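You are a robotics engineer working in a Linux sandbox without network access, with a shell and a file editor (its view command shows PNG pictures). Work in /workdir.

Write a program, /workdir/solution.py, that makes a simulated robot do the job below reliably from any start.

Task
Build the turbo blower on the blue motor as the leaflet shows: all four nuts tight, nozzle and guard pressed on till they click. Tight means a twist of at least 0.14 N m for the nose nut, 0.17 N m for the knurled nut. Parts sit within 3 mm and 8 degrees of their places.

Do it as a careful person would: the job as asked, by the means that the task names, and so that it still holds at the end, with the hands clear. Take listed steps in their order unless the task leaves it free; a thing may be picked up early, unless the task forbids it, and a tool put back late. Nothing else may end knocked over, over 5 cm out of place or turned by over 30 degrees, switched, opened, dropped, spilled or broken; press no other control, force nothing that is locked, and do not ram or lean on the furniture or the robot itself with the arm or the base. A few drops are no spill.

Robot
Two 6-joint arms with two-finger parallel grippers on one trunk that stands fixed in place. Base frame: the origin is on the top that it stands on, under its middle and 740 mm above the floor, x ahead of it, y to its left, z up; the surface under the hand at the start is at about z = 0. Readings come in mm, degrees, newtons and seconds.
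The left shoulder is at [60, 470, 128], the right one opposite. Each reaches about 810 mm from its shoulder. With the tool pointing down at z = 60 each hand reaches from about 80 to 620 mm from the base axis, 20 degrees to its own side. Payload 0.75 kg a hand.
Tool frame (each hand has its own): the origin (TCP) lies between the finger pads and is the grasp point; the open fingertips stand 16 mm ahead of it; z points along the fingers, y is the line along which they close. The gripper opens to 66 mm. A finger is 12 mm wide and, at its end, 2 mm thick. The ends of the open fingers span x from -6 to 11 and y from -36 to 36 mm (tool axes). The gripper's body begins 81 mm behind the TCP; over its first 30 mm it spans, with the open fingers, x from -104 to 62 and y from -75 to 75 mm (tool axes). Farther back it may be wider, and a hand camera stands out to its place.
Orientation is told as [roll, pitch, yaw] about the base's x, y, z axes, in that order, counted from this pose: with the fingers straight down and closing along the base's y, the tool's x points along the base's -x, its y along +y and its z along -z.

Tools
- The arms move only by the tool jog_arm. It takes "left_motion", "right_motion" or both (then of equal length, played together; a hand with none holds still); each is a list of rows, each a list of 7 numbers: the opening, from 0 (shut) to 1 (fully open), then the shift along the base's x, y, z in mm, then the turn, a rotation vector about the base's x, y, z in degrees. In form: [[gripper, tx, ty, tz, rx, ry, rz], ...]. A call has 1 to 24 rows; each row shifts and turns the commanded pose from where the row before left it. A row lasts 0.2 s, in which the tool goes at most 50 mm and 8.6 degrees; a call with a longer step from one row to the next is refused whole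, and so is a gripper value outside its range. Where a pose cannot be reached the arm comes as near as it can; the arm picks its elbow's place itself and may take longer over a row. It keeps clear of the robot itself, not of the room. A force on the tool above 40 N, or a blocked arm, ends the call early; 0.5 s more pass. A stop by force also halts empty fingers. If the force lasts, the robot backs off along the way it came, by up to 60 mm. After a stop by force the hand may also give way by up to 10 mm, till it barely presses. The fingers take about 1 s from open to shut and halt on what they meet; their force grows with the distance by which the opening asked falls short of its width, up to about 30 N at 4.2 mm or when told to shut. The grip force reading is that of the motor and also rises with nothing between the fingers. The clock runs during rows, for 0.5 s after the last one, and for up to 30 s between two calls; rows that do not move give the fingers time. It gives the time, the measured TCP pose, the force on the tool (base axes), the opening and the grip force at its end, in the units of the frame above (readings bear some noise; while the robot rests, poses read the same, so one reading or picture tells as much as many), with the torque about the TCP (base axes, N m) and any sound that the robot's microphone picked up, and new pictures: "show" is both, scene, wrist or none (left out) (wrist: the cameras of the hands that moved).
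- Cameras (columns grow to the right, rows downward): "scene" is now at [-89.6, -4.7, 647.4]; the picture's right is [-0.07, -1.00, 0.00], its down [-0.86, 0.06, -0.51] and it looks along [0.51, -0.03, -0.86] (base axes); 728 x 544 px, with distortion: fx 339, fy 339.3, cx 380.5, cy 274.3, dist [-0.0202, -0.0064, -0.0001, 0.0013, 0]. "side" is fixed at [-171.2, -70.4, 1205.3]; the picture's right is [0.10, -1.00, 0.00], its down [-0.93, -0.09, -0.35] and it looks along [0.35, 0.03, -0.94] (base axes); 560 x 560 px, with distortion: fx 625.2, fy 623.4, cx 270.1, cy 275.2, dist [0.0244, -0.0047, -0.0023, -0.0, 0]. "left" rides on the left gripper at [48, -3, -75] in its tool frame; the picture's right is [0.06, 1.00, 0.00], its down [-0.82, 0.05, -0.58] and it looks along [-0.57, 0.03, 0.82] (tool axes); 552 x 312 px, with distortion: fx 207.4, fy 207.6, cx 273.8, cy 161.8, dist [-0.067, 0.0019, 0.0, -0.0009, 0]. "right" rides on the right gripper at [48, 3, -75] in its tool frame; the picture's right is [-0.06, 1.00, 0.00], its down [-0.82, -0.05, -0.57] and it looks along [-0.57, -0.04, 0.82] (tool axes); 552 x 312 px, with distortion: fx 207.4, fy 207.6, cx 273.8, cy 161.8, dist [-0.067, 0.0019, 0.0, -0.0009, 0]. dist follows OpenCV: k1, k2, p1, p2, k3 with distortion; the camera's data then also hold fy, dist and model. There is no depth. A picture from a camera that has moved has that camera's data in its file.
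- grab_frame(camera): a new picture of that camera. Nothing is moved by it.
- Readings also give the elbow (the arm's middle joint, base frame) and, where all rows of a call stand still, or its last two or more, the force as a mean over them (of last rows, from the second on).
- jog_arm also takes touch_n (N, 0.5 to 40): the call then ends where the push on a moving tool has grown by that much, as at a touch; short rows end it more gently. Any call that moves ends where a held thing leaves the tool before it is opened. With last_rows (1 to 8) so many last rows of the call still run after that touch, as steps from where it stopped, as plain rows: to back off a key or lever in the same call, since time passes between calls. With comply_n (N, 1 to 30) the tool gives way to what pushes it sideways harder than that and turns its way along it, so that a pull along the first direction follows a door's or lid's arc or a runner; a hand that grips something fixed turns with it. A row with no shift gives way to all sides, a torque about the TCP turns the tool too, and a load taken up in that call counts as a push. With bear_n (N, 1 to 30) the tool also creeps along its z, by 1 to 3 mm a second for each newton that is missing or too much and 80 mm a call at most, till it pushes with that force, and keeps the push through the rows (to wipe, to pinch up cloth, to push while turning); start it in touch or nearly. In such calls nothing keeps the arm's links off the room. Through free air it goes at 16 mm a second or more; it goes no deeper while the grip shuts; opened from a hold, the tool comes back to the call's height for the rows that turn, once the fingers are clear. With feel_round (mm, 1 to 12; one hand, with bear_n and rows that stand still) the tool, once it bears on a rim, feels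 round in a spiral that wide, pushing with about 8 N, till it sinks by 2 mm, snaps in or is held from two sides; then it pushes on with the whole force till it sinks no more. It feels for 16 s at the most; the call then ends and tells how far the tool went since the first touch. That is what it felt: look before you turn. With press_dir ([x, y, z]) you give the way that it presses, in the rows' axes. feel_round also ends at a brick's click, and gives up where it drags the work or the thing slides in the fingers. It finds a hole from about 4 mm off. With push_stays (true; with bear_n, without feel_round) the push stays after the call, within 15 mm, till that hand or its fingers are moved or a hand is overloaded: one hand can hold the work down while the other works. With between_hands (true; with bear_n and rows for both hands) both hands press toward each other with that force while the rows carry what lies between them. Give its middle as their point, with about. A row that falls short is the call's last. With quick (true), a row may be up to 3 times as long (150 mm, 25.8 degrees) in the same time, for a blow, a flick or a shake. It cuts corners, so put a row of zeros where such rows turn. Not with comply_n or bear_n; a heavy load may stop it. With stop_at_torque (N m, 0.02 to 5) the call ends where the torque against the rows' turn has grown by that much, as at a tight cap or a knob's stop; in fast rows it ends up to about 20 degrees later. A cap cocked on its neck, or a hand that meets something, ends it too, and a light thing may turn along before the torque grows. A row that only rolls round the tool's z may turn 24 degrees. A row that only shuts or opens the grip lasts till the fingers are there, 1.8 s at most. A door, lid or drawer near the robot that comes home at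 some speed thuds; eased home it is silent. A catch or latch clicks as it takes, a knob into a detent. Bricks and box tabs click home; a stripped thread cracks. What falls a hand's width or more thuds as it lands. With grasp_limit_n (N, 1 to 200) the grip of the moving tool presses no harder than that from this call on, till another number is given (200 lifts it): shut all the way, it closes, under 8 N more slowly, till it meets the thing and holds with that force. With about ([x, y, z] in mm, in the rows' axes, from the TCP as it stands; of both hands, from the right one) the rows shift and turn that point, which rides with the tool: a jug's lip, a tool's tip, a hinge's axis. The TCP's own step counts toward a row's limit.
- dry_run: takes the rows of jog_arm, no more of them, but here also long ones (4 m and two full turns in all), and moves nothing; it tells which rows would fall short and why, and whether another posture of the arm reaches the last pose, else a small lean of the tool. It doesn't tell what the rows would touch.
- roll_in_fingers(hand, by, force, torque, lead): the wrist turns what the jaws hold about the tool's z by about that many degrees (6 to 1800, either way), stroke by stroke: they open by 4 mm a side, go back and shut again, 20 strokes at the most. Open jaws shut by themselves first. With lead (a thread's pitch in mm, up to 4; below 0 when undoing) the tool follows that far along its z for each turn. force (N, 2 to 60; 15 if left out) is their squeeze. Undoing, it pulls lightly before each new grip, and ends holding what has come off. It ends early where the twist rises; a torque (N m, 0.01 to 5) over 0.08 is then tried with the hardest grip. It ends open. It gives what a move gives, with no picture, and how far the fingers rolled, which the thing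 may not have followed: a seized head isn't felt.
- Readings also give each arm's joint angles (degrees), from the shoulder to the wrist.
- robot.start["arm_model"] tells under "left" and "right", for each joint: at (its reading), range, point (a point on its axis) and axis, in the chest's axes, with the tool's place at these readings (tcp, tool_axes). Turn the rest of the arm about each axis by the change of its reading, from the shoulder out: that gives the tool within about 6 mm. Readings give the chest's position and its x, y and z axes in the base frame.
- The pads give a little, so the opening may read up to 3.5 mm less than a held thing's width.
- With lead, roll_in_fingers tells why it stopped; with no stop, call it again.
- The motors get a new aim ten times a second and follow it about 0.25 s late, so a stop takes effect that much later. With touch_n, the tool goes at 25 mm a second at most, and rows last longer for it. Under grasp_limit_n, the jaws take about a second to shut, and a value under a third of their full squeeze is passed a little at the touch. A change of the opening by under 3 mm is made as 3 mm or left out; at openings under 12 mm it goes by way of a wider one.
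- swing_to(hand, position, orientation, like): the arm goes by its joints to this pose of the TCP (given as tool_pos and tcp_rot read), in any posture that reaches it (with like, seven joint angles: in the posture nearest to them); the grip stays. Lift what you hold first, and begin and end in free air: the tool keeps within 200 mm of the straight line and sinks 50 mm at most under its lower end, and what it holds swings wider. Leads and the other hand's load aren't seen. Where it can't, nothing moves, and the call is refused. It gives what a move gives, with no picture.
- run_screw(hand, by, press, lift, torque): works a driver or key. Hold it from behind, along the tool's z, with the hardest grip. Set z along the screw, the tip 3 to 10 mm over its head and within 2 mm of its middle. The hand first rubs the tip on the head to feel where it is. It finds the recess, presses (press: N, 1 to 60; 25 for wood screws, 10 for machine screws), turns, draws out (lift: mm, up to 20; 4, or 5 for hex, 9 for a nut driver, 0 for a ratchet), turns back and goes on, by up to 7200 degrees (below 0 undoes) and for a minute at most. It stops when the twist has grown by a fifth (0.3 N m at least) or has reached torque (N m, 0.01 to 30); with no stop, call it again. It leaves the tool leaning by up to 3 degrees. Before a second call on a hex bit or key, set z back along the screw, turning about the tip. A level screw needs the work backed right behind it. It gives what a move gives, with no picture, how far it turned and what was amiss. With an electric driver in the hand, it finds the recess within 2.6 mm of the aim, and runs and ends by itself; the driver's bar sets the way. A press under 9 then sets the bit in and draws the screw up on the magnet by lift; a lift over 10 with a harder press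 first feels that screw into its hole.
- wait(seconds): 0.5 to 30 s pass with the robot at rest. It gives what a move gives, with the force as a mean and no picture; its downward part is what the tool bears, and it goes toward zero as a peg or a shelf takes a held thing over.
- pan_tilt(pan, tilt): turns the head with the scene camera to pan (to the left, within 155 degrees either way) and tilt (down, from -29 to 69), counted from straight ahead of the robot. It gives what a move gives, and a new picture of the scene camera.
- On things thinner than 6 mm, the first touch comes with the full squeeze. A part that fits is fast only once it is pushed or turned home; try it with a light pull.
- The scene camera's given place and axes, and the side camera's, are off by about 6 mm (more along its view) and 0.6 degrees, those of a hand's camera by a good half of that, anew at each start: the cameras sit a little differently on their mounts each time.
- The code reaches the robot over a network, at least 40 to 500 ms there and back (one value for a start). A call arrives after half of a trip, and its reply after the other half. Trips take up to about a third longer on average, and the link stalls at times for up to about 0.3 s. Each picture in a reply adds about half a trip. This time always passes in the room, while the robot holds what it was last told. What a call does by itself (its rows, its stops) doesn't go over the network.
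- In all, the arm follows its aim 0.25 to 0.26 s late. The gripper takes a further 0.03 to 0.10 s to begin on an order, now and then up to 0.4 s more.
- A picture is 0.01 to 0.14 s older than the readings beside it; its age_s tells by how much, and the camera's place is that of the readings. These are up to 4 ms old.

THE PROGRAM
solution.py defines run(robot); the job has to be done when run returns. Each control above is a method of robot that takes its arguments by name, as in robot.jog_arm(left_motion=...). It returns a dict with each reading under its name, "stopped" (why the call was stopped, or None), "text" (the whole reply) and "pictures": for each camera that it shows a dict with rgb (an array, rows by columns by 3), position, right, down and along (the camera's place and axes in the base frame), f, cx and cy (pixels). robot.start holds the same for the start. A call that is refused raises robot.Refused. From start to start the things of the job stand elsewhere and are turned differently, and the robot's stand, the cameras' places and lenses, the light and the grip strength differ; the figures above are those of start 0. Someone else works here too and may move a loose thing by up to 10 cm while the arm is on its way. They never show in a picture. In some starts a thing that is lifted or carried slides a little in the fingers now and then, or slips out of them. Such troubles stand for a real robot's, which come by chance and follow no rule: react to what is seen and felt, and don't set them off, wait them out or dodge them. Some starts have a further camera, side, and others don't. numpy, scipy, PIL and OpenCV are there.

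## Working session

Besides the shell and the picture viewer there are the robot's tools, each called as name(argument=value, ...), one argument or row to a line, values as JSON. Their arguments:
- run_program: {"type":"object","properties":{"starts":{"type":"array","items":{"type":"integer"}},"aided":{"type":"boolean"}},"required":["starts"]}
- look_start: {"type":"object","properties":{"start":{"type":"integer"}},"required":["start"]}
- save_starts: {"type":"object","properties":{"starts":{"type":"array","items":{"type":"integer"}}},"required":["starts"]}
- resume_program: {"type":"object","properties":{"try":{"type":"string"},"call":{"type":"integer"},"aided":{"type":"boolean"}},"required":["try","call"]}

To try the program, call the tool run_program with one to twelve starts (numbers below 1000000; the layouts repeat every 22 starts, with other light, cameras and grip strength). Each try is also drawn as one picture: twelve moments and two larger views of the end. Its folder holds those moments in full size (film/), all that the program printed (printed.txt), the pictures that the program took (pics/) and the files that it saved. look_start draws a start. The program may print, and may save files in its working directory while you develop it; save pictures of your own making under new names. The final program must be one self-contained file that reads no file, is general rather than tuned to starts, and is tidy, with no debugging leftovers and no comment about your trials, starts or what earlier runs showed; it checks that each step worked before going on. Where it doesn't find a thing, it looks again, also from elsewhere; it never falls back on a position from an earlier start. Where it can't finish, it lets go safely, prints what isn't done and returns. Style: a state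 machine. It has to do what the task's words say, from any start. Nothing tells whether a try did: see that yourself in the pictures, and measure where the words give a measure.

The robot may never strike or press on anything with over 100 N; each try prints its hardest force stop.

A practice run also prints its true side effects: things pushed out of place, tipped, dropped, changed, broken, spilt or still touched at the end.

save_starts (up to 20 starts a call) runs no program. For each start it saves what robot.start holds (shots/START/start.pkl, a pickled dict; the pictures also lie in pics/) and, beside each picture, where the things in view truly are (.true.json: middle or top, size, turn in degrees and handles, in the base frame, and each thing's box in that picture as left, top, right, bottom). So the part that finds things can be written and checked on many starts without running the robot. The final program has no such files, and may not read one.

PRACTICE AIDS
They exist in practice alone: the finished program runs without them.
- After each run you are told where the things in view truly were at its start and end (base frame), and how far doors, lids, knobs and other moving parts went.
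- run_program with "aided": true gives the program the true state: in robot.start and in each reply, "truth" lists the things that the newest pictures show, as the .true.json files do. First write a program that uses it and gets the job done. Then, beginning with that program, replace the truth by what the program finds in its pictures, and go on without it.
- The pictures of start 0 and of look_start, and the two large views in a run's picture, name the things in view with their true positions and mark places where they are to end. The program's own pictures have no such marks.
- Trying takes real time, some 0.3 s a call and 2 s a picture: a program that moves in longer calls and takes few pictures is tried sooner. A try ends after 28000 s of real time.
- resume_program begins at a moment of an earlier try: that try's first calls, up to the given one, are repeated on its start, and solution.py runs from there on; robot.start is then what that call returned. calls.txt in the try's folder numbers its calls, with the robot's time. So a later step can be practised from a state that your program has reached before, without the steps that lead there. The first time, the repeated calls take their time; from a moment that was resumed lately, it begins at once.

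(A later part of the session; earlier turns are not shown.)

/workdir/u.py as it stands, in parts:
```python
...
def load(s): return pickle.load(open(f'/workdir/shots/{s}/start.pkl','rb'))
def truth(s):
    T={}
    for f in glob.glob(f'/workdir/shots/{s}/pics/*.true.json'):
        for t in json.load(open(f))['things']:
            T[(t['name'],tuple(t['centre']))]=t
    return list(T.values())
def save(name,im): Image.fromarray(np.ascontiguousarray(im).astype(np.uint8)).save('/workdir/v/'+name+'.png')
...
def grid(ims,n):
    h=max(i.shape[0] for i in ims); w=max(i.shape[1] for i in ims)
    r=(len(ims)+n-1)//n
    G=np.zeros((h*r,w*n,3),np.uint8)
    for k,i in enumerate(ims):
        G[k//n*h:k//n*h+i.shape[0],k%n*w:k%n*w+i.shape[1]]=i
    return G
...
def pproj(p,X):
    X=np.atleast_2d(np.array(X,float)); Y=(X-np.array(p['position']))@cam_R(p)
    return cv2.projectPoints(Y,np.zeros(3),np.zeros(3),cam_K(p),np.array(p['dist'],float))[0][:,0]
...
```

View /workdir/v/a.png

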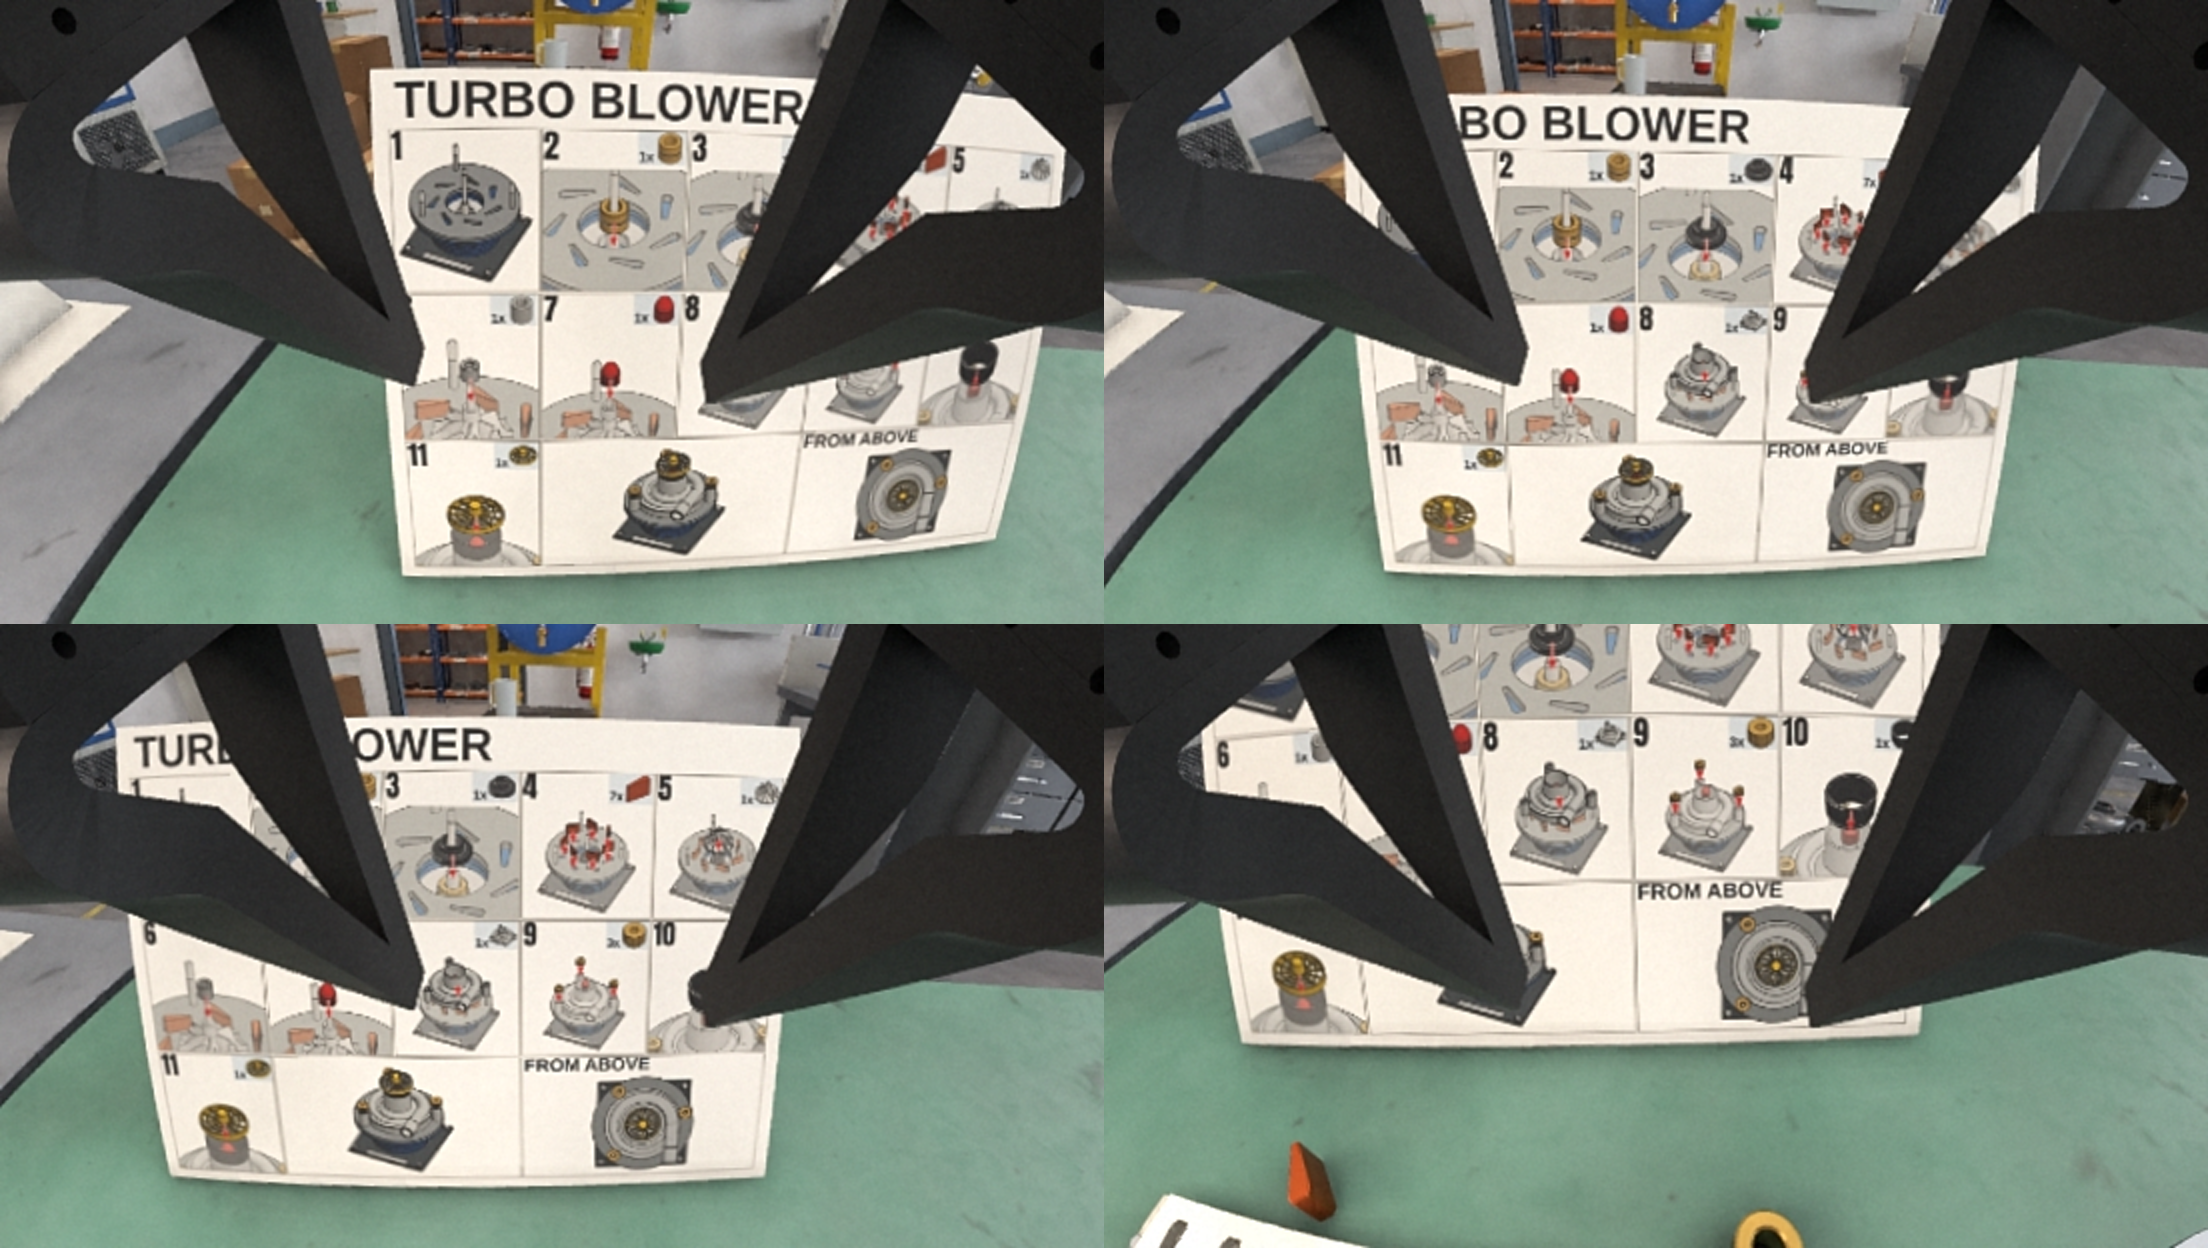

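View /workdir/v/b.png

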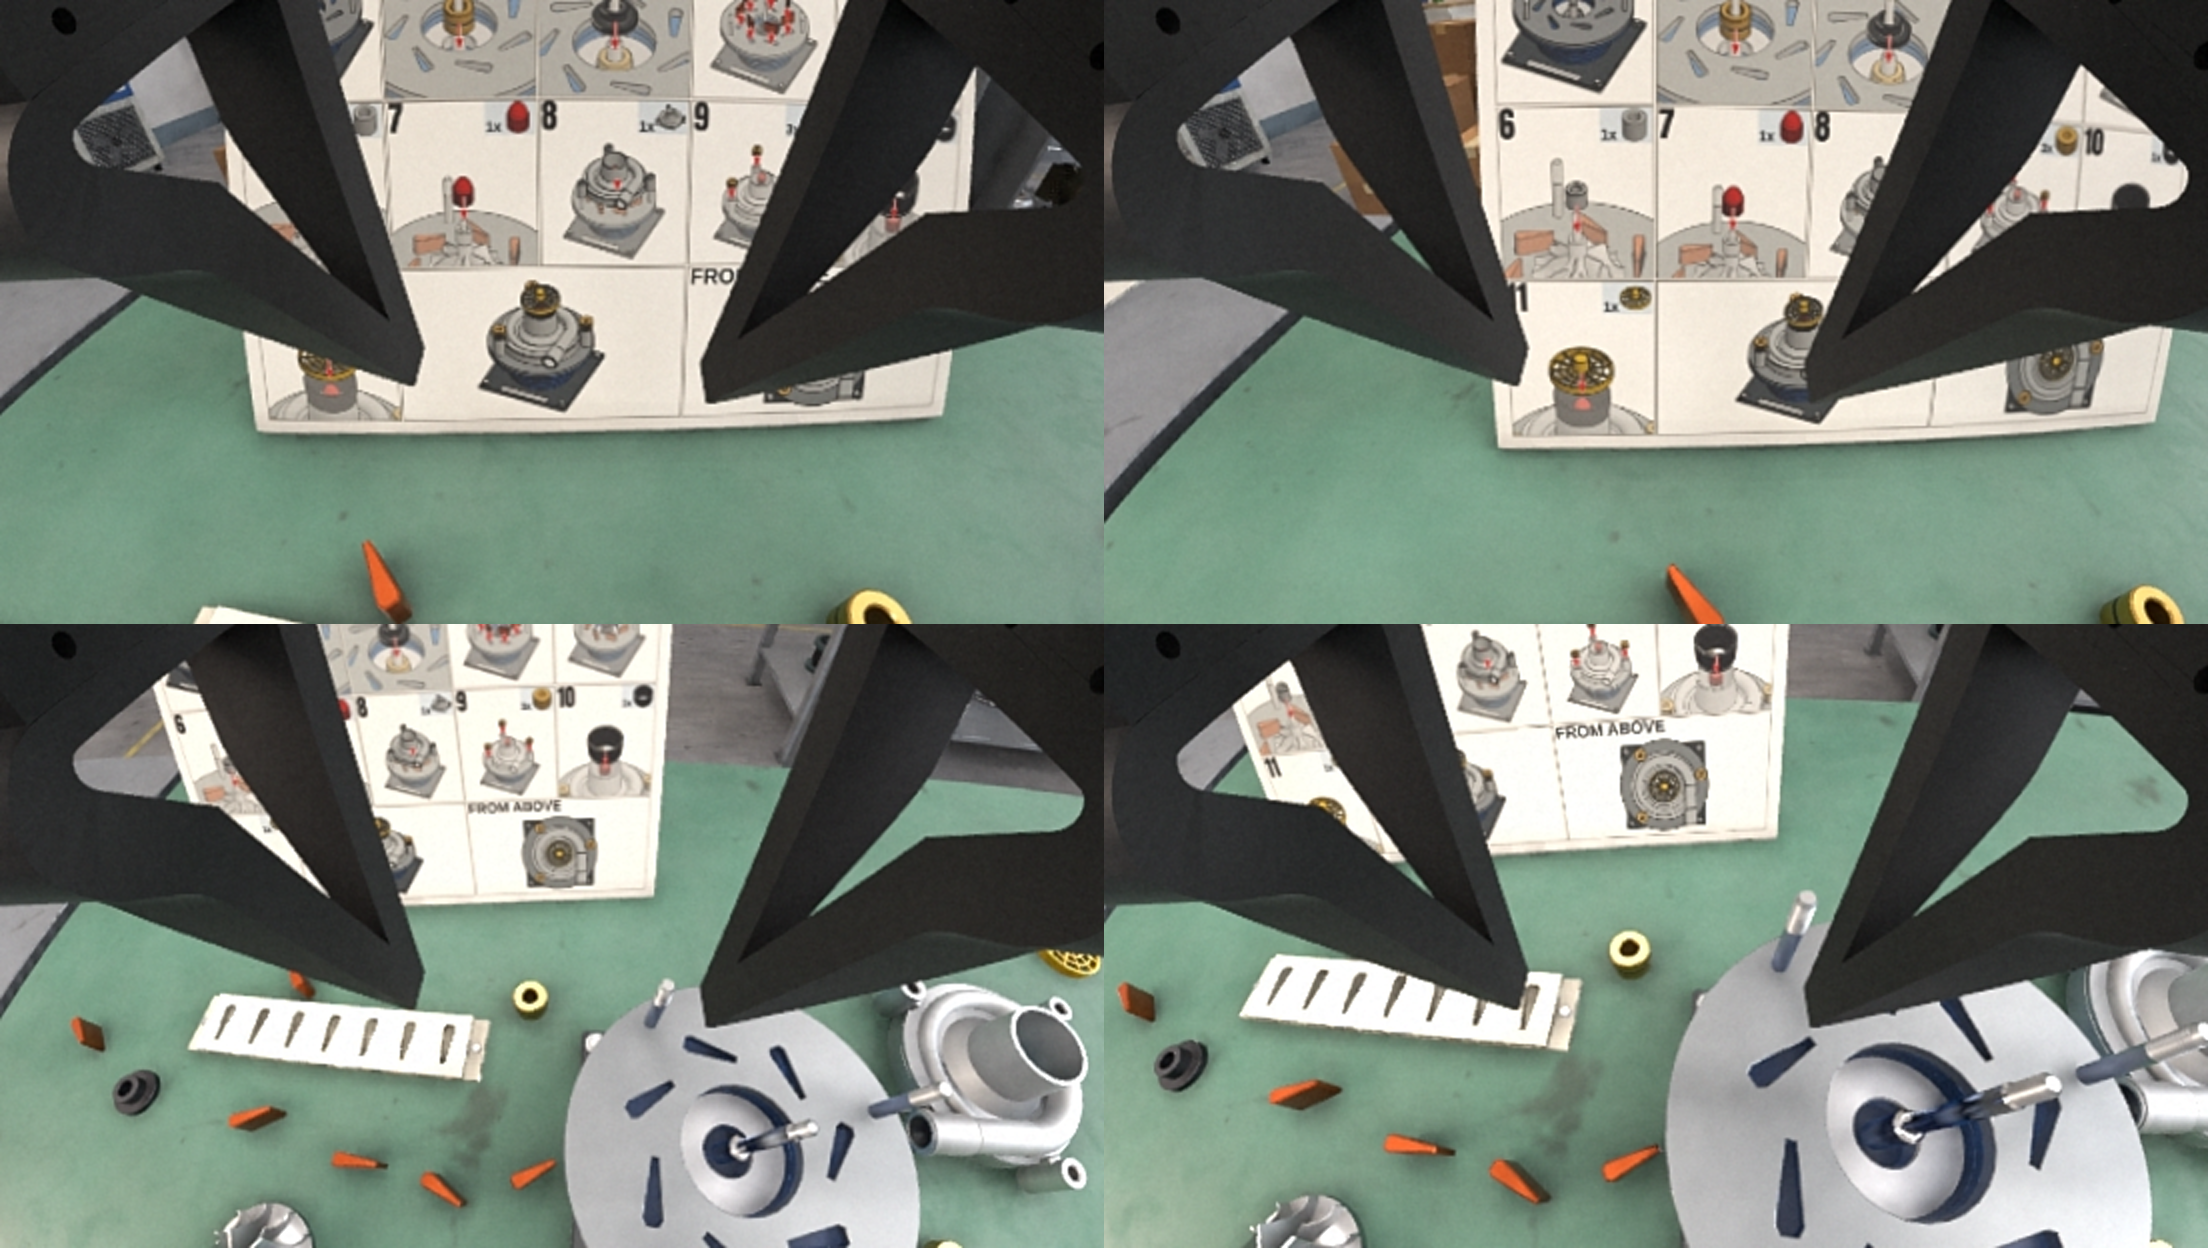

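```bash
cd /workdir; cat >> u.py <<'E'
def topview(p,z,x0,x1,y0,y1,res):
    xs=np.arange(x1,x0,-res); ys=np.arange(y1,y0,-res)
    X,Y=np.meshgrid(xs,ys,indexing='ij')
    uv=pproj(p,np.c_[X.ravel(),Y.ravel(),np.full(X.size,z)]).reshape(*X.shape,2).astype(np.float32)
    return cv2.remap(p['rgb'],uv[...,0],uv[...,1],cv2.INTER_CUBIC)
def loadpic(f):
    p=json.load(open(f+'.json')); p['rgb']=np.array(Image.open(f+'.png').convert('RGB')); return p
E
python3 -c "
from u import *
ims=[]
for s in range(22):
    im=topview(load(s)['pictures']['scene'],10,-120,700,-680,680,2.5)
    cv2.putText(im,str(s),(5,25),0,1,(255,255,0),2)
    ims.append(im)
save('a',grid(ims,4))
for s in range(40):
    for t in truth(s):
        if t['tilt'] and t['name']!='nose nut': print(s,t)
"
```

```text
1 {'name': 'diffuser vane', 'centre': [428.0, 5.0, 3.0], 'size': [30.0, 9.0, 24.0], 'yaw': 80.0, 'tilt': 90, 'foot_top_z': [-3.0, 10.0], 'box': [0, 63, 21, 84]}
5 {'name': 'diffuser vane', 'centre': [386.0, 430.0, 3.0], 'size': [30.0, 9.0, 24.0], 'yaw': -124.0, 'tilt': 90, 'foot_top_z': [-3.0, 10.0], 'box': [424, 128, 441, 144]}
8 {'name': 'diffuser vane', 'centre': [421.0, 355.0, 14.0], 'size': [30.0, 9.0, 24.0], 'yaw': -13.0, 'tilt': 10, 'foot_top_z': [0.0, 28.0]}
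23 {'name': 'diffuser vane', 'centre': [428.0, 5.0, 3.0], 'size': [30.0, 9.0, 24.0], 'yaw': 80.0, 'tilt': 90, 'foot_top_z': [-3.0, 10.0], 'box': [241, 125, 254, 138]}
27 {'name': 'diffuser vane', 'centre': [386.0, 430.0, 3.0], 'size': [30.0, 9.0, 24.0], 'yaw': -124.0, 'tilt': 90, 'foot_top_z': [-3.0, 10.0], 'box': [417, 125, 433, 141]}
30 {'name': 'diffuser vane', 'centre': [421.0, 355.0, 14.0], 'size': [30.0, 9.0, 24.0], 'yaw': -13.0, 'tilt': 10, 'foot_top_z': [0.0, 28.0]}
```

View /workdir/v/a.png

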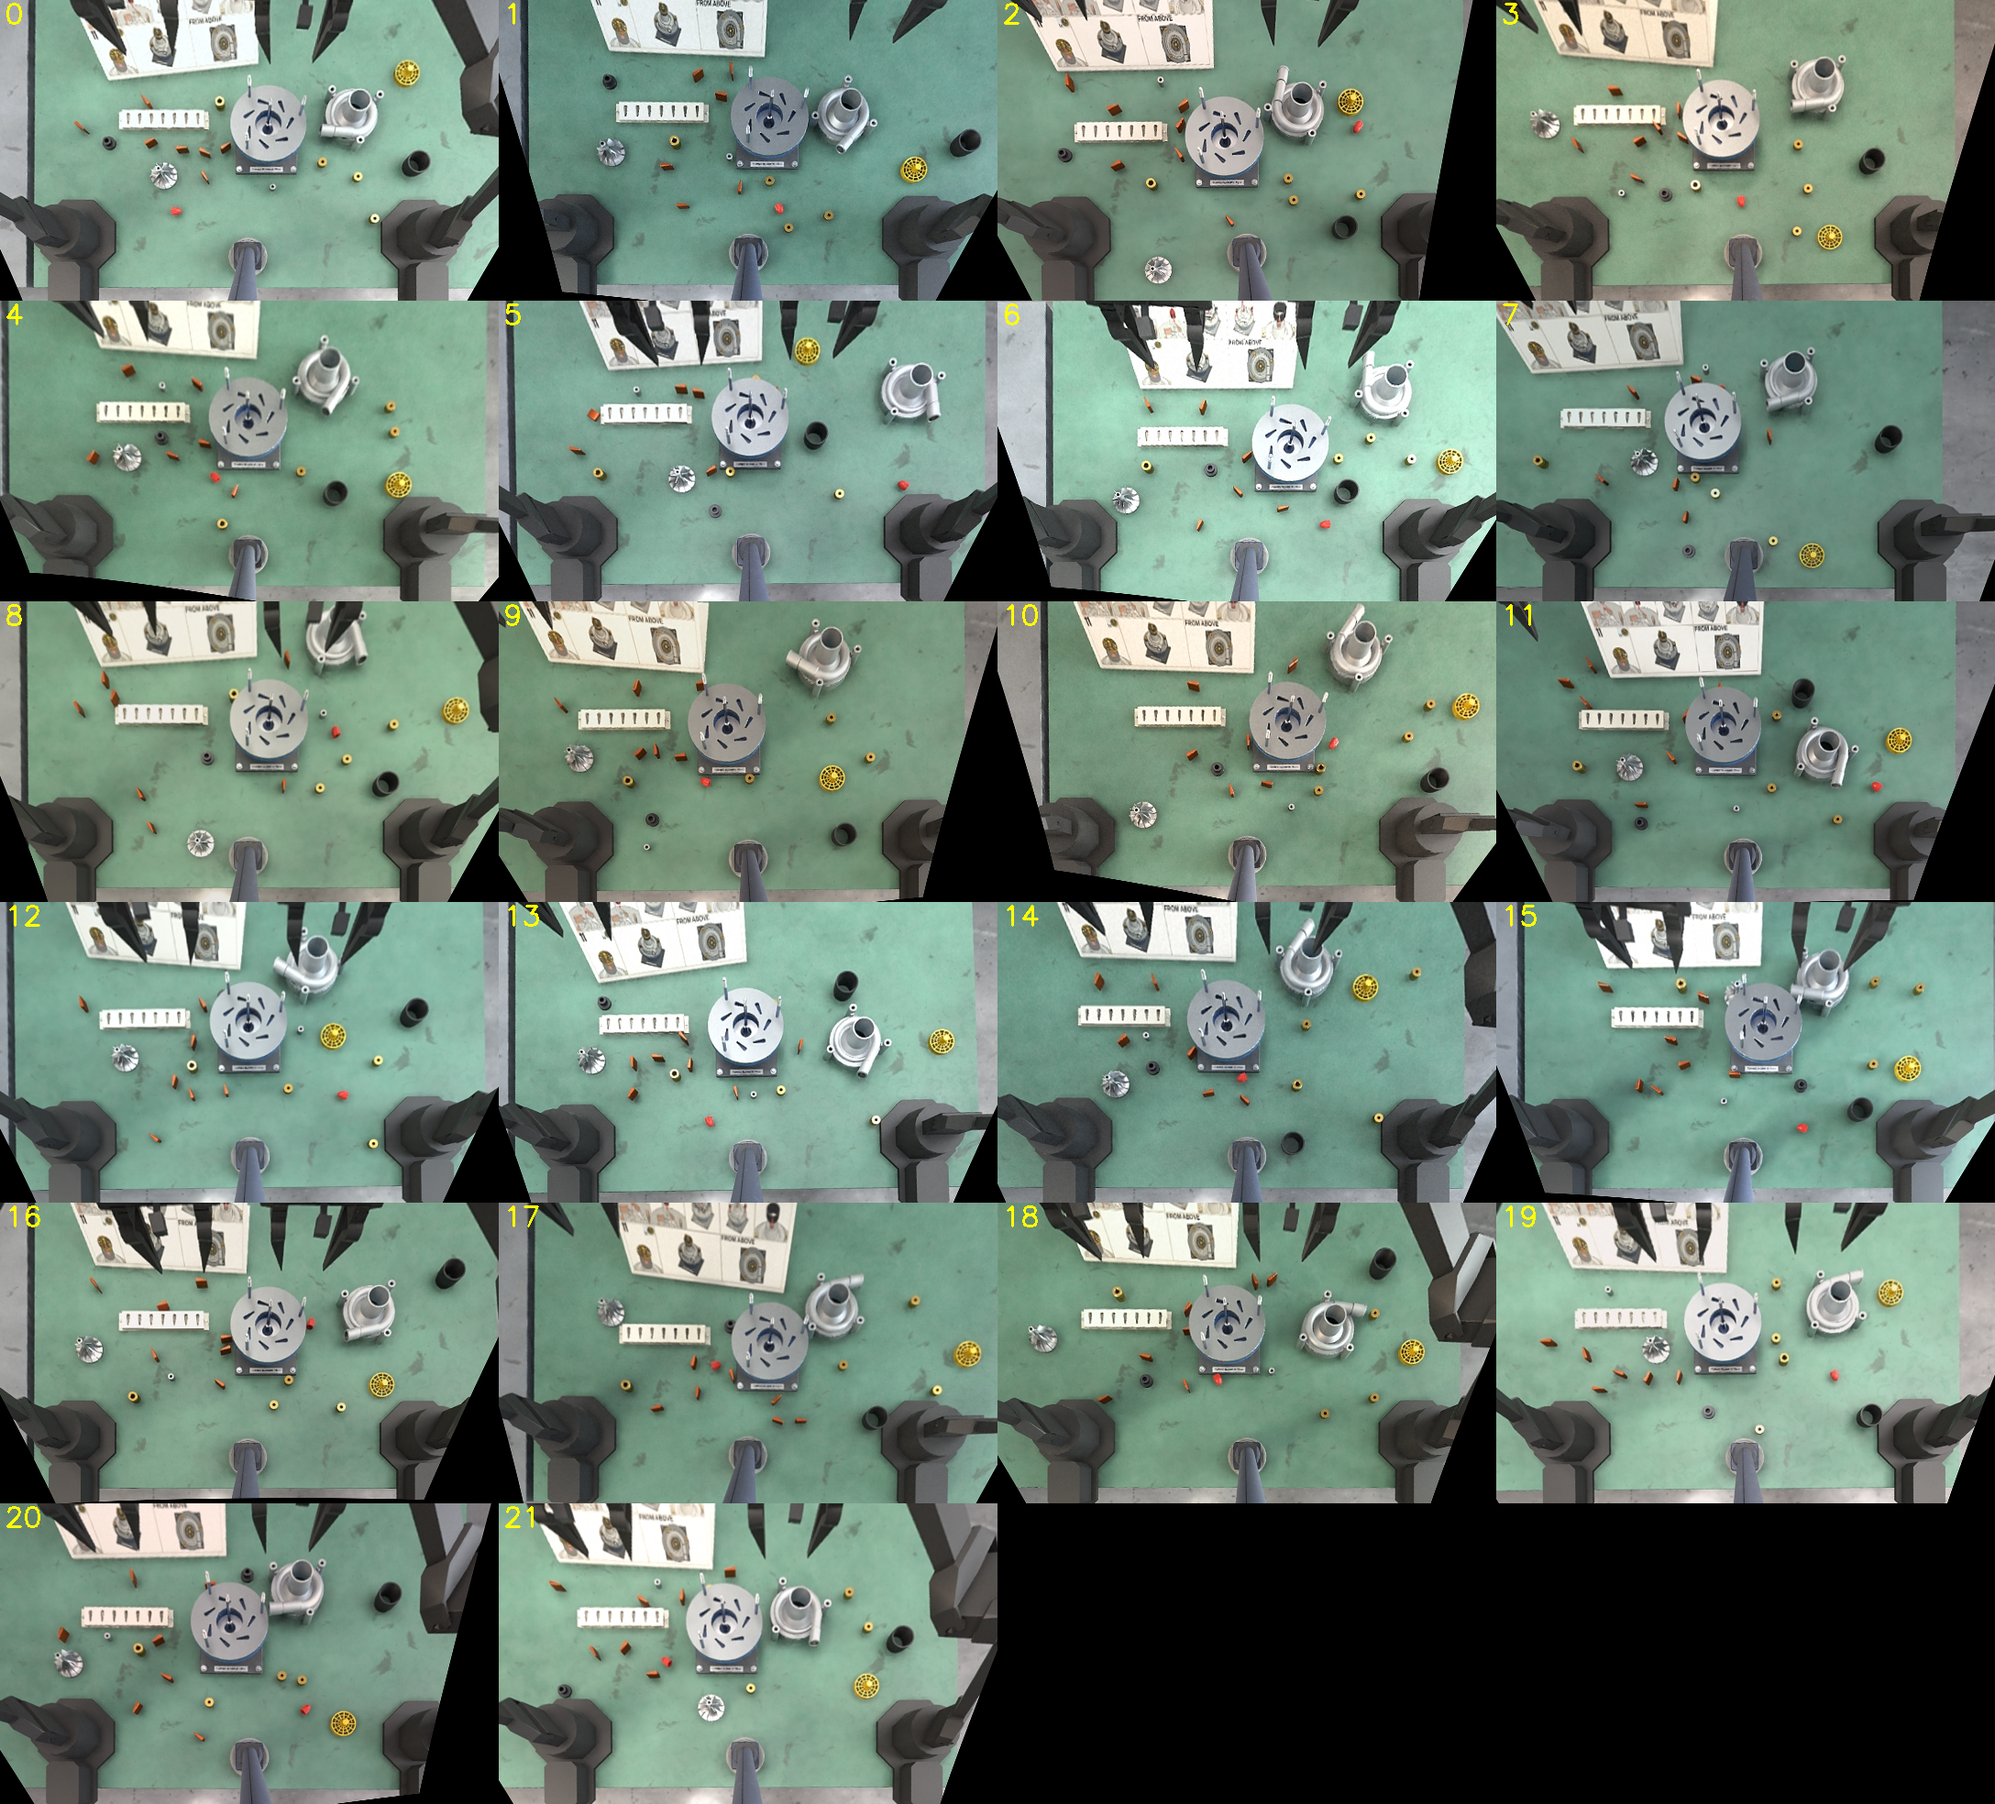

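```bash
cd /workdir
cat > kin.py <<'E'
import numpy as np
from scipy.spatial.transform import Rotation as Rot
def rx(a): c,s=np.cos(np.radians(a)),np.sin(np.radians(a)); return np.array([[1,0,0],[0,c,-s],[0,s,c]])
def ry(a): c,s=np.cos(np.radians(a)),np.sin(np.radians(a)); return np.array([[c,0,s],[0,1,0],[-s,0,c]])
def rz(a): c,s=np.cos(np.radians(a)),np.sin(np.radians(a)); return np.array([[c,-s,0],[s,c,0],[0,0,1]])
def pose(R=None,p=(0,0,0)):
    T=np.eye(4); T[:3,3]=p
    if R is not None: T[:3,:3]=R
    return T
DOWN=np.diag([-1.,1,-1])
def rpy(e): return rz(e[2])@ry(e[1])@rx(e[0])@DOWN
def rotvec(R): return np.degrees(Rot.from_matrix(R).as_rotvec())
def fromvec(v): return Rot.from_rotvec(np.radians(v)).as_matrix()
SG={'left':-1,'right':1}
def fk(h,q):
    s=SG[h]
    return pose(rz(s*q[0])@ry(q[1]),(60,-s*470,128))@pose(ry(q[2]),(60,0,300))@pose(rz(s*q[3])@ry(q[4]),(0,0,300))@pose(rz(s*q[5]),(0,0,199.7))
def ik(h,T):
    s=SG[h]; w=T[:3,3]-199.7*T[:3,2]-(60,-s*470,128)
    az=np.degrees(np.arctan2(w[1],w[0])); r=np.hypot(w[0],w[1]); d=np.hypot(r,w[2]); L=np.hypot(60,300); o=np.degrees(np.arctan2(60,300))
    c=(d*d-L*L-9e4)/(600*L)
    if abs(c)>1: return None
    b=np.arccos(c); q2=np.degrees(np.arctan2(r,w[2])-np.arctan2(300*np.sin(b),L+300*np.cos(b)))-o; q4=np.degrees(b)+o
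    M=(rz(az)@ry(q2+q4)).T@T[:3,:3]
    return np.array([s*az,q2,q4,s*np.degrees(np.arctan2(M[1,2],M[0,2])),np.degrees(np.arccos(np.clip(M[2,2],-1,1))),s*np.degrees(np.arctan2(M[2,1],-M[2,0]))])
E
cat > devlog.py <<'E'
import pickle as _pk, os as _os, time as _tm, glob as _gl
class Logged:
    def __init__(s,robot):
        s._r=robot; s.Refused=robot.Refused; s._f=open('log.pkl','wb'); s._seen=set(); s.n=0
        s.start=robot.start; s._put('start',{},robot.start,0)
    def _put(s,name,kw,r,dt):
        new=sorted(set(_gl.glob('pics/*.png'))-s._seen); s._seen|=set(new)
        d=dict(r); P={}
        for c,p in (r.get('pictures') or {}).items():
            f=[x for x in new if x.endswith('_'+c+'.png')]
            P[c]={k:v for k,v in p.items() if k!='rgb'}; P[c]['file']=f[-1] if f else None; p['file']=P[c]['file']
        d['pictures']=P
        _pk.dump(dict(n=s.n,name=name,kw=kw,r=d,dt=dt),s._f); s._f.flush()
    def note(s,tag,**kw):
        _pk.dump(dict(n=s.n,name='note',tag=tag,kw=kw),s._f); s._f.flush()
    def __getattr__(s,name):
        def call(**kw):
            t=_tm.time(); r=getattr(s._r,name)(**kw); s.n+=1; s._put(name,kw,r,_tm.time()-t); return r
        return call
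E
cat >> u.py <<'E'
def rundir(n): return sorted(glob.glob(f'/workdir/runs/{int(n):03d}_*'))[0]
def getlog(n):
    d=rundir(n); L=[]
    with open(d+'/log.pkl','rb') as f:
        while True:
            try: L.append(pickle.load(f))
            except Exception: break
    for e in L:
        if 'r' in e:
            for p in e['r']['pictures'].values():
                if p['file']: p['file']=d+'/'+p['file']
    return L
def rgb(p):
    if 'rgb' not in p: p['rgb']=np.array(Image.open(p['file']).convert('RGB'))
    return p['rgb']
E
cat > simple.py <<'E'
class Simple:
    def __init__(s,robot):
        s.r=robot; st=robot.start
        s.cmd={h:pose(rpy(st[h+'_tcp_rot']),st[h+'_tool_pos']) for h in SG}; s.g={h:st[h+'_gripper_width']/66.1 for h in SG}
    def go(s,h,T,show='none',g=None,hold=2,step=40,**kw):
        if g is not None: s.g[h]=g
        g=min(1,max(0,s.g[h])); d=T[:3,3]-s.cmd[h][:3,3]; w=rotvec(T[:3,:3]@s.cmd[h][:3,:3].T)
        n=int(max(np.linalg.norm(d)/step,np.linalg.norm(w)/8))+1
        rows=[[g,*map(float,d/n),*map(float,w/n)]]*n+[[g,0,0,0,0,0,0]]*hold
        while rows:
            r=s.r.jog_arm(**{h+'_motion':rows[:24]},show=show if len(rows)<=24 else 'none',**kw); rows=rows[24:]
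            if r['stopped'] or 'out of reach' in r['text']: print('STOP',s.r.n,r['stopped'],[l for l in r['text'].split('\n') if 'reach' in l])
        s.cmd[h]=T.copy(); s.r.note('cmd',h=h,T=T.copy()); return r
def okq(q): return q is not None and 17<q[2]<170 and q[4]<118 and q[4]>20 and abs(q[5])<168 and abs(q[3])<100 and -90<q[1]<65
E
cat > exp.py <<'E'
def run(robot):
    robot=Logged(robot); S=Simple(robot)
    S.go('left',pose(rpy([0,0,0]),[300,400,280]))
    h='right'
    T0=pose(rpy([0,0,0]),[310,-60,190]); S.go(h,T0); q0=ik(h,T0)
    for j in range(6):
        for a in [3,0,-3,0,.3,.6,.9,1.2,1.5,1.8,1.9,2.0,2.1,2.2,2.3,2.0,1.7,1.4,1.1,.8,.5,.2,0]:
            q=q0.copy(); q[j]+=a*(1 if j<3 else 1.5); S.go(h,fk(h,q),hold=1)
    for k in range(4): robot.wait(seconds=2)
    robot.note('views')
    C=np.array([313,-46,60.])
    for yaw in (60,0,-50,120,180):
        for pitch,dz,dx in ((0,130,0),(15,140,0),(25,150,-10),(0,150,50),(-25,120,-70)):
            R=rpy([0,pitch,yaw]); T=pose(R,C+[0,0,dz]+rz(yaw)@[dx,0,0])
            if okq(ik(h,T)): S.go(h,T,show='wrist')
            else: print('skip',yaw,pitch)
E
cat kin.py devlog.py simple.py exp.py > solution.py
```

```text
(no output)
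```

run_program(
  starts=[0],
  aided=true,
)

```text
start 0: the program ran to its end; ended at 212 s after 162 calls; force stops 0; side effects: none; picture: runs/005_start0/film.png
truly, at the start (base frame, mm): foil bearing middle [425.0, 78.0, 11.0], turned -8.0 degrees; thrust collar middle [321.0, 387.0, 8.0], turned 58.0 degrees; small impeller middle [230.0, 233.0, 23.0], turned 158.0 degrees; spacer sleeve middle [196.0, -67.0, 8.0], turned -18.0 degrees; diffuser vane middle [303.0, 62.0, 12.0], turned 120.0 degrees; diffuser vane middle [298.0, 180.0, 12.0], turned 89.0 degrees; diffuser vane middle [221.0, 117.0, 12.0], turned 32.0 degrees; diffuser vane middle [358.0, 457.0, 12.0], turned 52.0 degrees; diffuser vane middle [317.0, 266.0, 12.0], turned 115.0 degrees; diffuser vane middle [288.0, 119.0, 12.0], turned 63.0 degrees; diffuser vane middle [429.0, 279.0, 12.0], turned -137.0 degrees; scroll casing middle [380.0, -275.0, 35.0], turned 177.0 degrees; nose nut middle [131.0, 197.0, 10.0], turned -84.0 degrees; knurled nut middle [223.0, -298.0, 9.0], turned -41.0 degrees; knurled nut middle [262.0, -202.0, 9.0], turned -178.0 degrees; knurled nut middle [108.0, -344.0, 9.0], turned 106.0 degrees
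truly, at the end (base frame, mm): foil bearing middle [425.0, 78.0, 11.0], turned -8.0 degrees; thrust collar middle [321.0, 387.0, 8.0], turned 58.0 degrees; small impeller middle [230.0, 233.0, 23.0], turned 158.0 degrees; spacer sleeve middle [196.0, -67.0, 8.0], turned -18.0 degrees; diffuser vane middle [303.0, 62.0, 12.0], turned 120.0 degrees; diffuser vane middle [298.0, 180.0, 12.0], turned 89.0 degrees; diffuser vane middle [221.0, 117.0, 12.0], turned 32.0 degrees; diffuser vane middle [358.0, 457.0, 12.0], turned 52.0 degrees; diffuser vane middle [317.0, 266.0, 12.0], turned 115.0 degrees; diffuser vane middle [288.0, 119.0, 12.0], turned 63.0 degrees; diffuser vane middle [429.0, 279.0, 12.0], turned -137.0 degrees; scroll casing middle [380.0, -275.0, 35.0], turned 177.0 degrees; nose nut middle [131.0, 197.0, 10.0], turned -84.0 degrees; knurled nut middle [223.0, -298.0, 9.0], turned -41.0 degrees; knurled nut middle [262.0, -202.0, 9.0], turned -178.0 degrees; knurled nut middle [108.0, -344.0, 9.0], turned 106.0 degrees
skip 60 15
skip 60 25
skip 60 0
skip 0 25
skip -50 -25
skip 120 25
skip 180 -25
```

```bash
cd /workdir; cat > an1.py <<'E'
from u import *; from kin import *
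np.set_printoptions(precision=2,suppress=True,linewidth=170)
L=getlog(5); h='right'
rows=[]
for i,e in enumerate(L):
    if e['name']=='note' and e['tag']=='cmd' and e['kw']['h']==h:
        r=L[i-1]['r']; qc=ik(h,e['kw']['T']); q=ik(h,pose(rpy(r[h+'_tcp_rot']),r[h+'_tool_pos'])); qr=np.delete(r[h+'_joint angles'],2)
        rows.append((qc,q,qr,r,L[i-1]['dt']))
q0=rows[0][0]; print(q0)
for j in range(6):
    R=rows[1+23*j:1+23*(j+1)]
    print('J',j); print(' cmd ',np.array([a[0][j]-q0[j] for a in R])); print(' ik  ',np.array([a[1][j]-q0[j] for a in R])); print(' read',np.array([a[2][j]-q0[j] for a in R]))
print(np.mean([a[4] for a in rows[:130]]),np.mean([a[4] for a in rows[140:]]))
for a in rows[139:]: print(a[0],a[2]-a[0],a[1]-a[2],a[3][h+'_contact_force'])
ims=[rgb(e['r']['pictures'][h]) for e in L[1:] if 'r' in e and h in e['r']['pictures']]
save('a',grid(ims,4))
E
python3 an1.py
```

```text
[58.63 24.86 62.32  0.   92.81 58.63]
J 0
 cmd  [ 3.   0.  -3.   0.   0.3  0.6  0.9  1.2  1.5  1.8  1.9  2.   2.1  2.2  2.3  2.   1.7  1.4  1.1  0.8  0.5  0.2  0. ]
 ik   [ 2.79  0.15 -2.84 -0.33  0.06  0.38  0.68  1.    1.28  1.52  1.68  1.77  1.89  1.9   1.91  1.92  1.91  1.44  1.28  0.85  0.7   0.37  0.04]
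 read [ 2.77  0.17 -2.83 -0.33  0.07  0.37  0.67  0.97  1.27  1.47  1.67  1.77  1.87  1.87  1.97  1.97  1.87  1.47  1.27  0.87  0.67  0.37  0.07]
J 1
 cmd  [ 3.  -0.  -3.  -0.   0.3  0.6  0.9  1.2  1.5  1.8  1.9  2.   2.1  2.2  2.3  2.   1.7  1.4  1.1  0.8  0.5  0.2 -0. ]
 ik   [ 1.26  1.27 -2.03 -1.53 -1.05 -0.93 -0.66 -0.26  0.06  0.23  0.26  0.33  0.52  0.74  0.73  0.78  0.83  0.85  0.79  0.8   0.77  0.75  0.71]
 read [ 1.34  1.34 -1.96 -1.46 -0.96 -0.86 -0.46 -0.16  0.14  0.34  0.34  0.44  0.64  0.84  0.84  0.84  0.84  0.84  0.84  0.84  0.84  0.84  0.84]
J 2
 cmd  [ 3.   0.  -3.   0.   0.3  0.6  0.9  1.2  1.5  1.8  1.9  2.   2.1  2.2  2.3  2.   1.7  1.4  1.1  0.8  0.5  0.2  0. ]
 ik   [ 4.05  2.16 -0.69  1.26  1.64  1.85  1.92  1.95  2.27  2.59  2.71  2.65  2.77  3.07  3.12  3.1   2.93  2.46  2.12  2.05  1.67  1.71  0.98]
 read [ 3.88  1.98 -0.82  1.08  1.58  1.68  1.78  1.88  2.08  2.48  2.58  2.68  2.78  2.88  2.98  2.98  2.78  2.38  1.98  1.98  1.58  1.48  0.88]
J 3
 cmd  [ 4.5  -0.   -4.5  -0.    0.45  0.9   1.35  1.8   2.25  2.7   2.85  3.    3.15  3.3   3.45  3.    2.55  2.1   1.65  1.2   0.75  0.3  -0.  ]
 ik   [ 4.42  0.03 -4.19 -0.33  0.25  0.83  1.33  1.61  1.97  2.33  2.77  2.77  2.74  3.1   3.24  3.1   2.43  2.3   1.49  1.54  0.82  0.82  0.01]
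 read [ 4.5  0.1 -4.1 -0.3  0.3  0.9  1.3  1.7  2.   2.4  2.8  2.8  2.8  3.2  3.3  3.2  2.4  2.3  1.5  1.6  0.8  0.8  0. ]
J 4
 cmd  [ 4.5  -0.   -4.5  -0.    0.45  0.9   1.35  1.8   2.25  2.7   2.85  3.    3.15  3.3   3.45  3.    2.55  2.1   1.65  1.2   0.75  0.3  -0.  ]
 ik   [ 3.41  0.07 -4.89 -0.35 -0.07  0.17  0.8   1.11  1.39  2.37  2.37  2.8   2.8   2.8   2.78  2.89  2.89  2.08  1.43  1.45  0.65  0.39 -0.48]
 read [ 3.49  0.09 -4.81 -0.31 -0.01  0.19  0.89  1.19  1.49  2.49  2.39  2.89  2.89  2.89  2.89  2.89  2.89  2.19  1.49  1.49  0.69  0.39 -0.51]
J 5
 cmd  [ 4.5   0.   -4.5   0.    0.45  0.9   1.35  1.8   2.25  2.7   2.85  3.    3.15  3.3   3.45  3.    2.55  2.1   1.65  1.2   0.75  0.3   0.  ]
 ik   [ 4.58  0.49 -4.18 -0.12 -0.02  0.55  0.96  1.65  2.07  2.24  2.88  2.89  2.87  3.18  3.18  3.18  2.95  2.46  1.74  1.56  1.14  0.62  0.23]
 read [ 4.47  0.47 -4.23 -0.13 -0.03  0.47  0.97  1.57  1.97  2.27  2.77  2.77  2.77  3.07  3.07  3.07  2.87  2.47  1.67  1.47  1.07  0.57  0.27]
0.6491015764383169 1.6498105245478012
[59.18 28.25 56.81  0.   94.94 -0.82] [-0.58 -0.65  0.59  1.    0.36 -0.08] [-0.02 -0.09  0.12  0.   -0.11  0.07] [-9.8, -18.2, -8.4]
[ 58.8   -2.38 105.73   0.65  51.66  -1.49] [-0.5   0.88  0.17  1.55  0.74 -1.41] [ 0.03 -0.11  0.06  0.03 -0.09 -0.  ] [6.8, 14.3, 2.1]
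[59.18 28.25 56.81  0.   94.94 59.18] [ 0.22 -1.55  2.09 -0.1  -1.04 -0.18] [ 0.06 -0.15  0.11 -0.04 -0.01  0.04] [-10.6, -18.4, -7.7]
[ 54.3   37.    41.18  12.94 110.22  57.89] [ 0.2  -1.6   2.32 -0.24 -1.22  0.01] [-0.01 -0.13  0.16 -0.06 -0.1   0.02] [-15.4, -19.6, -10.3]
[ 54.45  38.28  35.58   0.   106.14  54.45] [-0.05 -0.48  0.32  0.4  -0.04 -0.05] [-0.01 -0.31  0.51 -0.07 -0.27 -0.02] [4.0, 6.0, 6.4]
[ 76.91  15.5   82.17 -24.93  77.53  81.34] [ 0.19  0.5   1.23 -0.17 -0.33 -0.04] [ 0.   -0.12  0.18 -0.11 -0.02  0.1 ] [3.9, 18.7, 2.3]
[ 59.18  28.25  56.81   0.    94.94 109.18] [ 0.52 -1.15  1.39 -0.9  -0.34  0.22] [-0.01 -0.14  0.08 -0.12 -0.02 -0.  ] [-11.0, -16.9, -7.8]
[ 53.33  24.68  62.01  14.59  89.79 103.73] [ 0.47  1.22  0.39 -0.89 -0.09  0.67] [-0.05 -0.09  0.23 -0.06 -0.11  0.01] [13.7, 19.9, 5.4]
[ 50.66  23.53  64.2   24.56  87.58 100.63] [ 0.24  1.27  0.3  -0.86  0.12  0.77] [-0.02 -0.09  0.13 -0.   -0.02  0.01] [7.9, 12.2, 0.0]
[ 53.53  25.14  58.04   0.    96.82 103.53] [ 0.07 -0.34  1.06 -0.6  -0.22  0.17] [-0.03 -0.17  0.12 -0.04 -0.08  0.1 ] [-7.8, -10.5, -8.3]
[ 59.18  28.25  56.81   0.    94.94 -60.82] [-0.48  0.35 -1.21  0.9   2.46 -0.08] [ 0.02 -0.21  0.22  0.02 -0.18  0.03] [-8.8, -15.0, -5.8]
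[ 64.15  36.56  41.97 -13.14 109.54 -59.39] [-0.55  1.04 -2.47  1.14  2.76 -0.61] [-0.03 -0.2   0.25  0.04 -0.11  0.09] [-11.0, -24.5, -10.2]
[ 63.99  37.77  36.5    0.   105.73 -56.01] [-0.39  1.23 -3.    0.8   3.67  0.11] [-0.02 -0.16  0.27  0.03 -0.13  0.05] [-10.9, -22.6, -9.0]
[ 41.32  16.36  80.91  25.    78.64 -82.79] [ 0.08  2.34 -1.31  0.1   2.46  0.39] [-0.07 -0.02  0.06  0.07  0.1  -0.03] [11.5, 11.3, 1.1]
[  59.18   28.25   56.81    0.     94.94 -120.82] [ 0.02  0.65 -1.41 -0.1   2.86  0.32] [-0.01 -0.13  0.13  0.05 -0.04  0.06] [-10.1, -18.4, -8.2]
[  64.6    22.34   65.7   -13.56   85.53 -115.1 ] [-0.1   2.96 -2.2   0.26  3.17 -0.8 ] [-0.06 -0.08  0.11 -0.04 -0.08  0.08] [9.8, 21.3, 4.6]
[  67.16   20.24   69.32  -23.23   80.96 -111.07] [-0.16  2.86 -2.22  0.53  3.24 -0.93] [ 0.06 -0.07  0.05  0.05  0.04  0.02] [9.8, 20.0, 4.5]
[  64.42   22.77   61.82    0.     95.41 -115.58] [ 0.08  0.43 -1.32  0.    2.89 -0.02] [-0.03 -0.11  0.14  0.04 -0.02  0.06] [-8.9, -17.3, -7.8]
```

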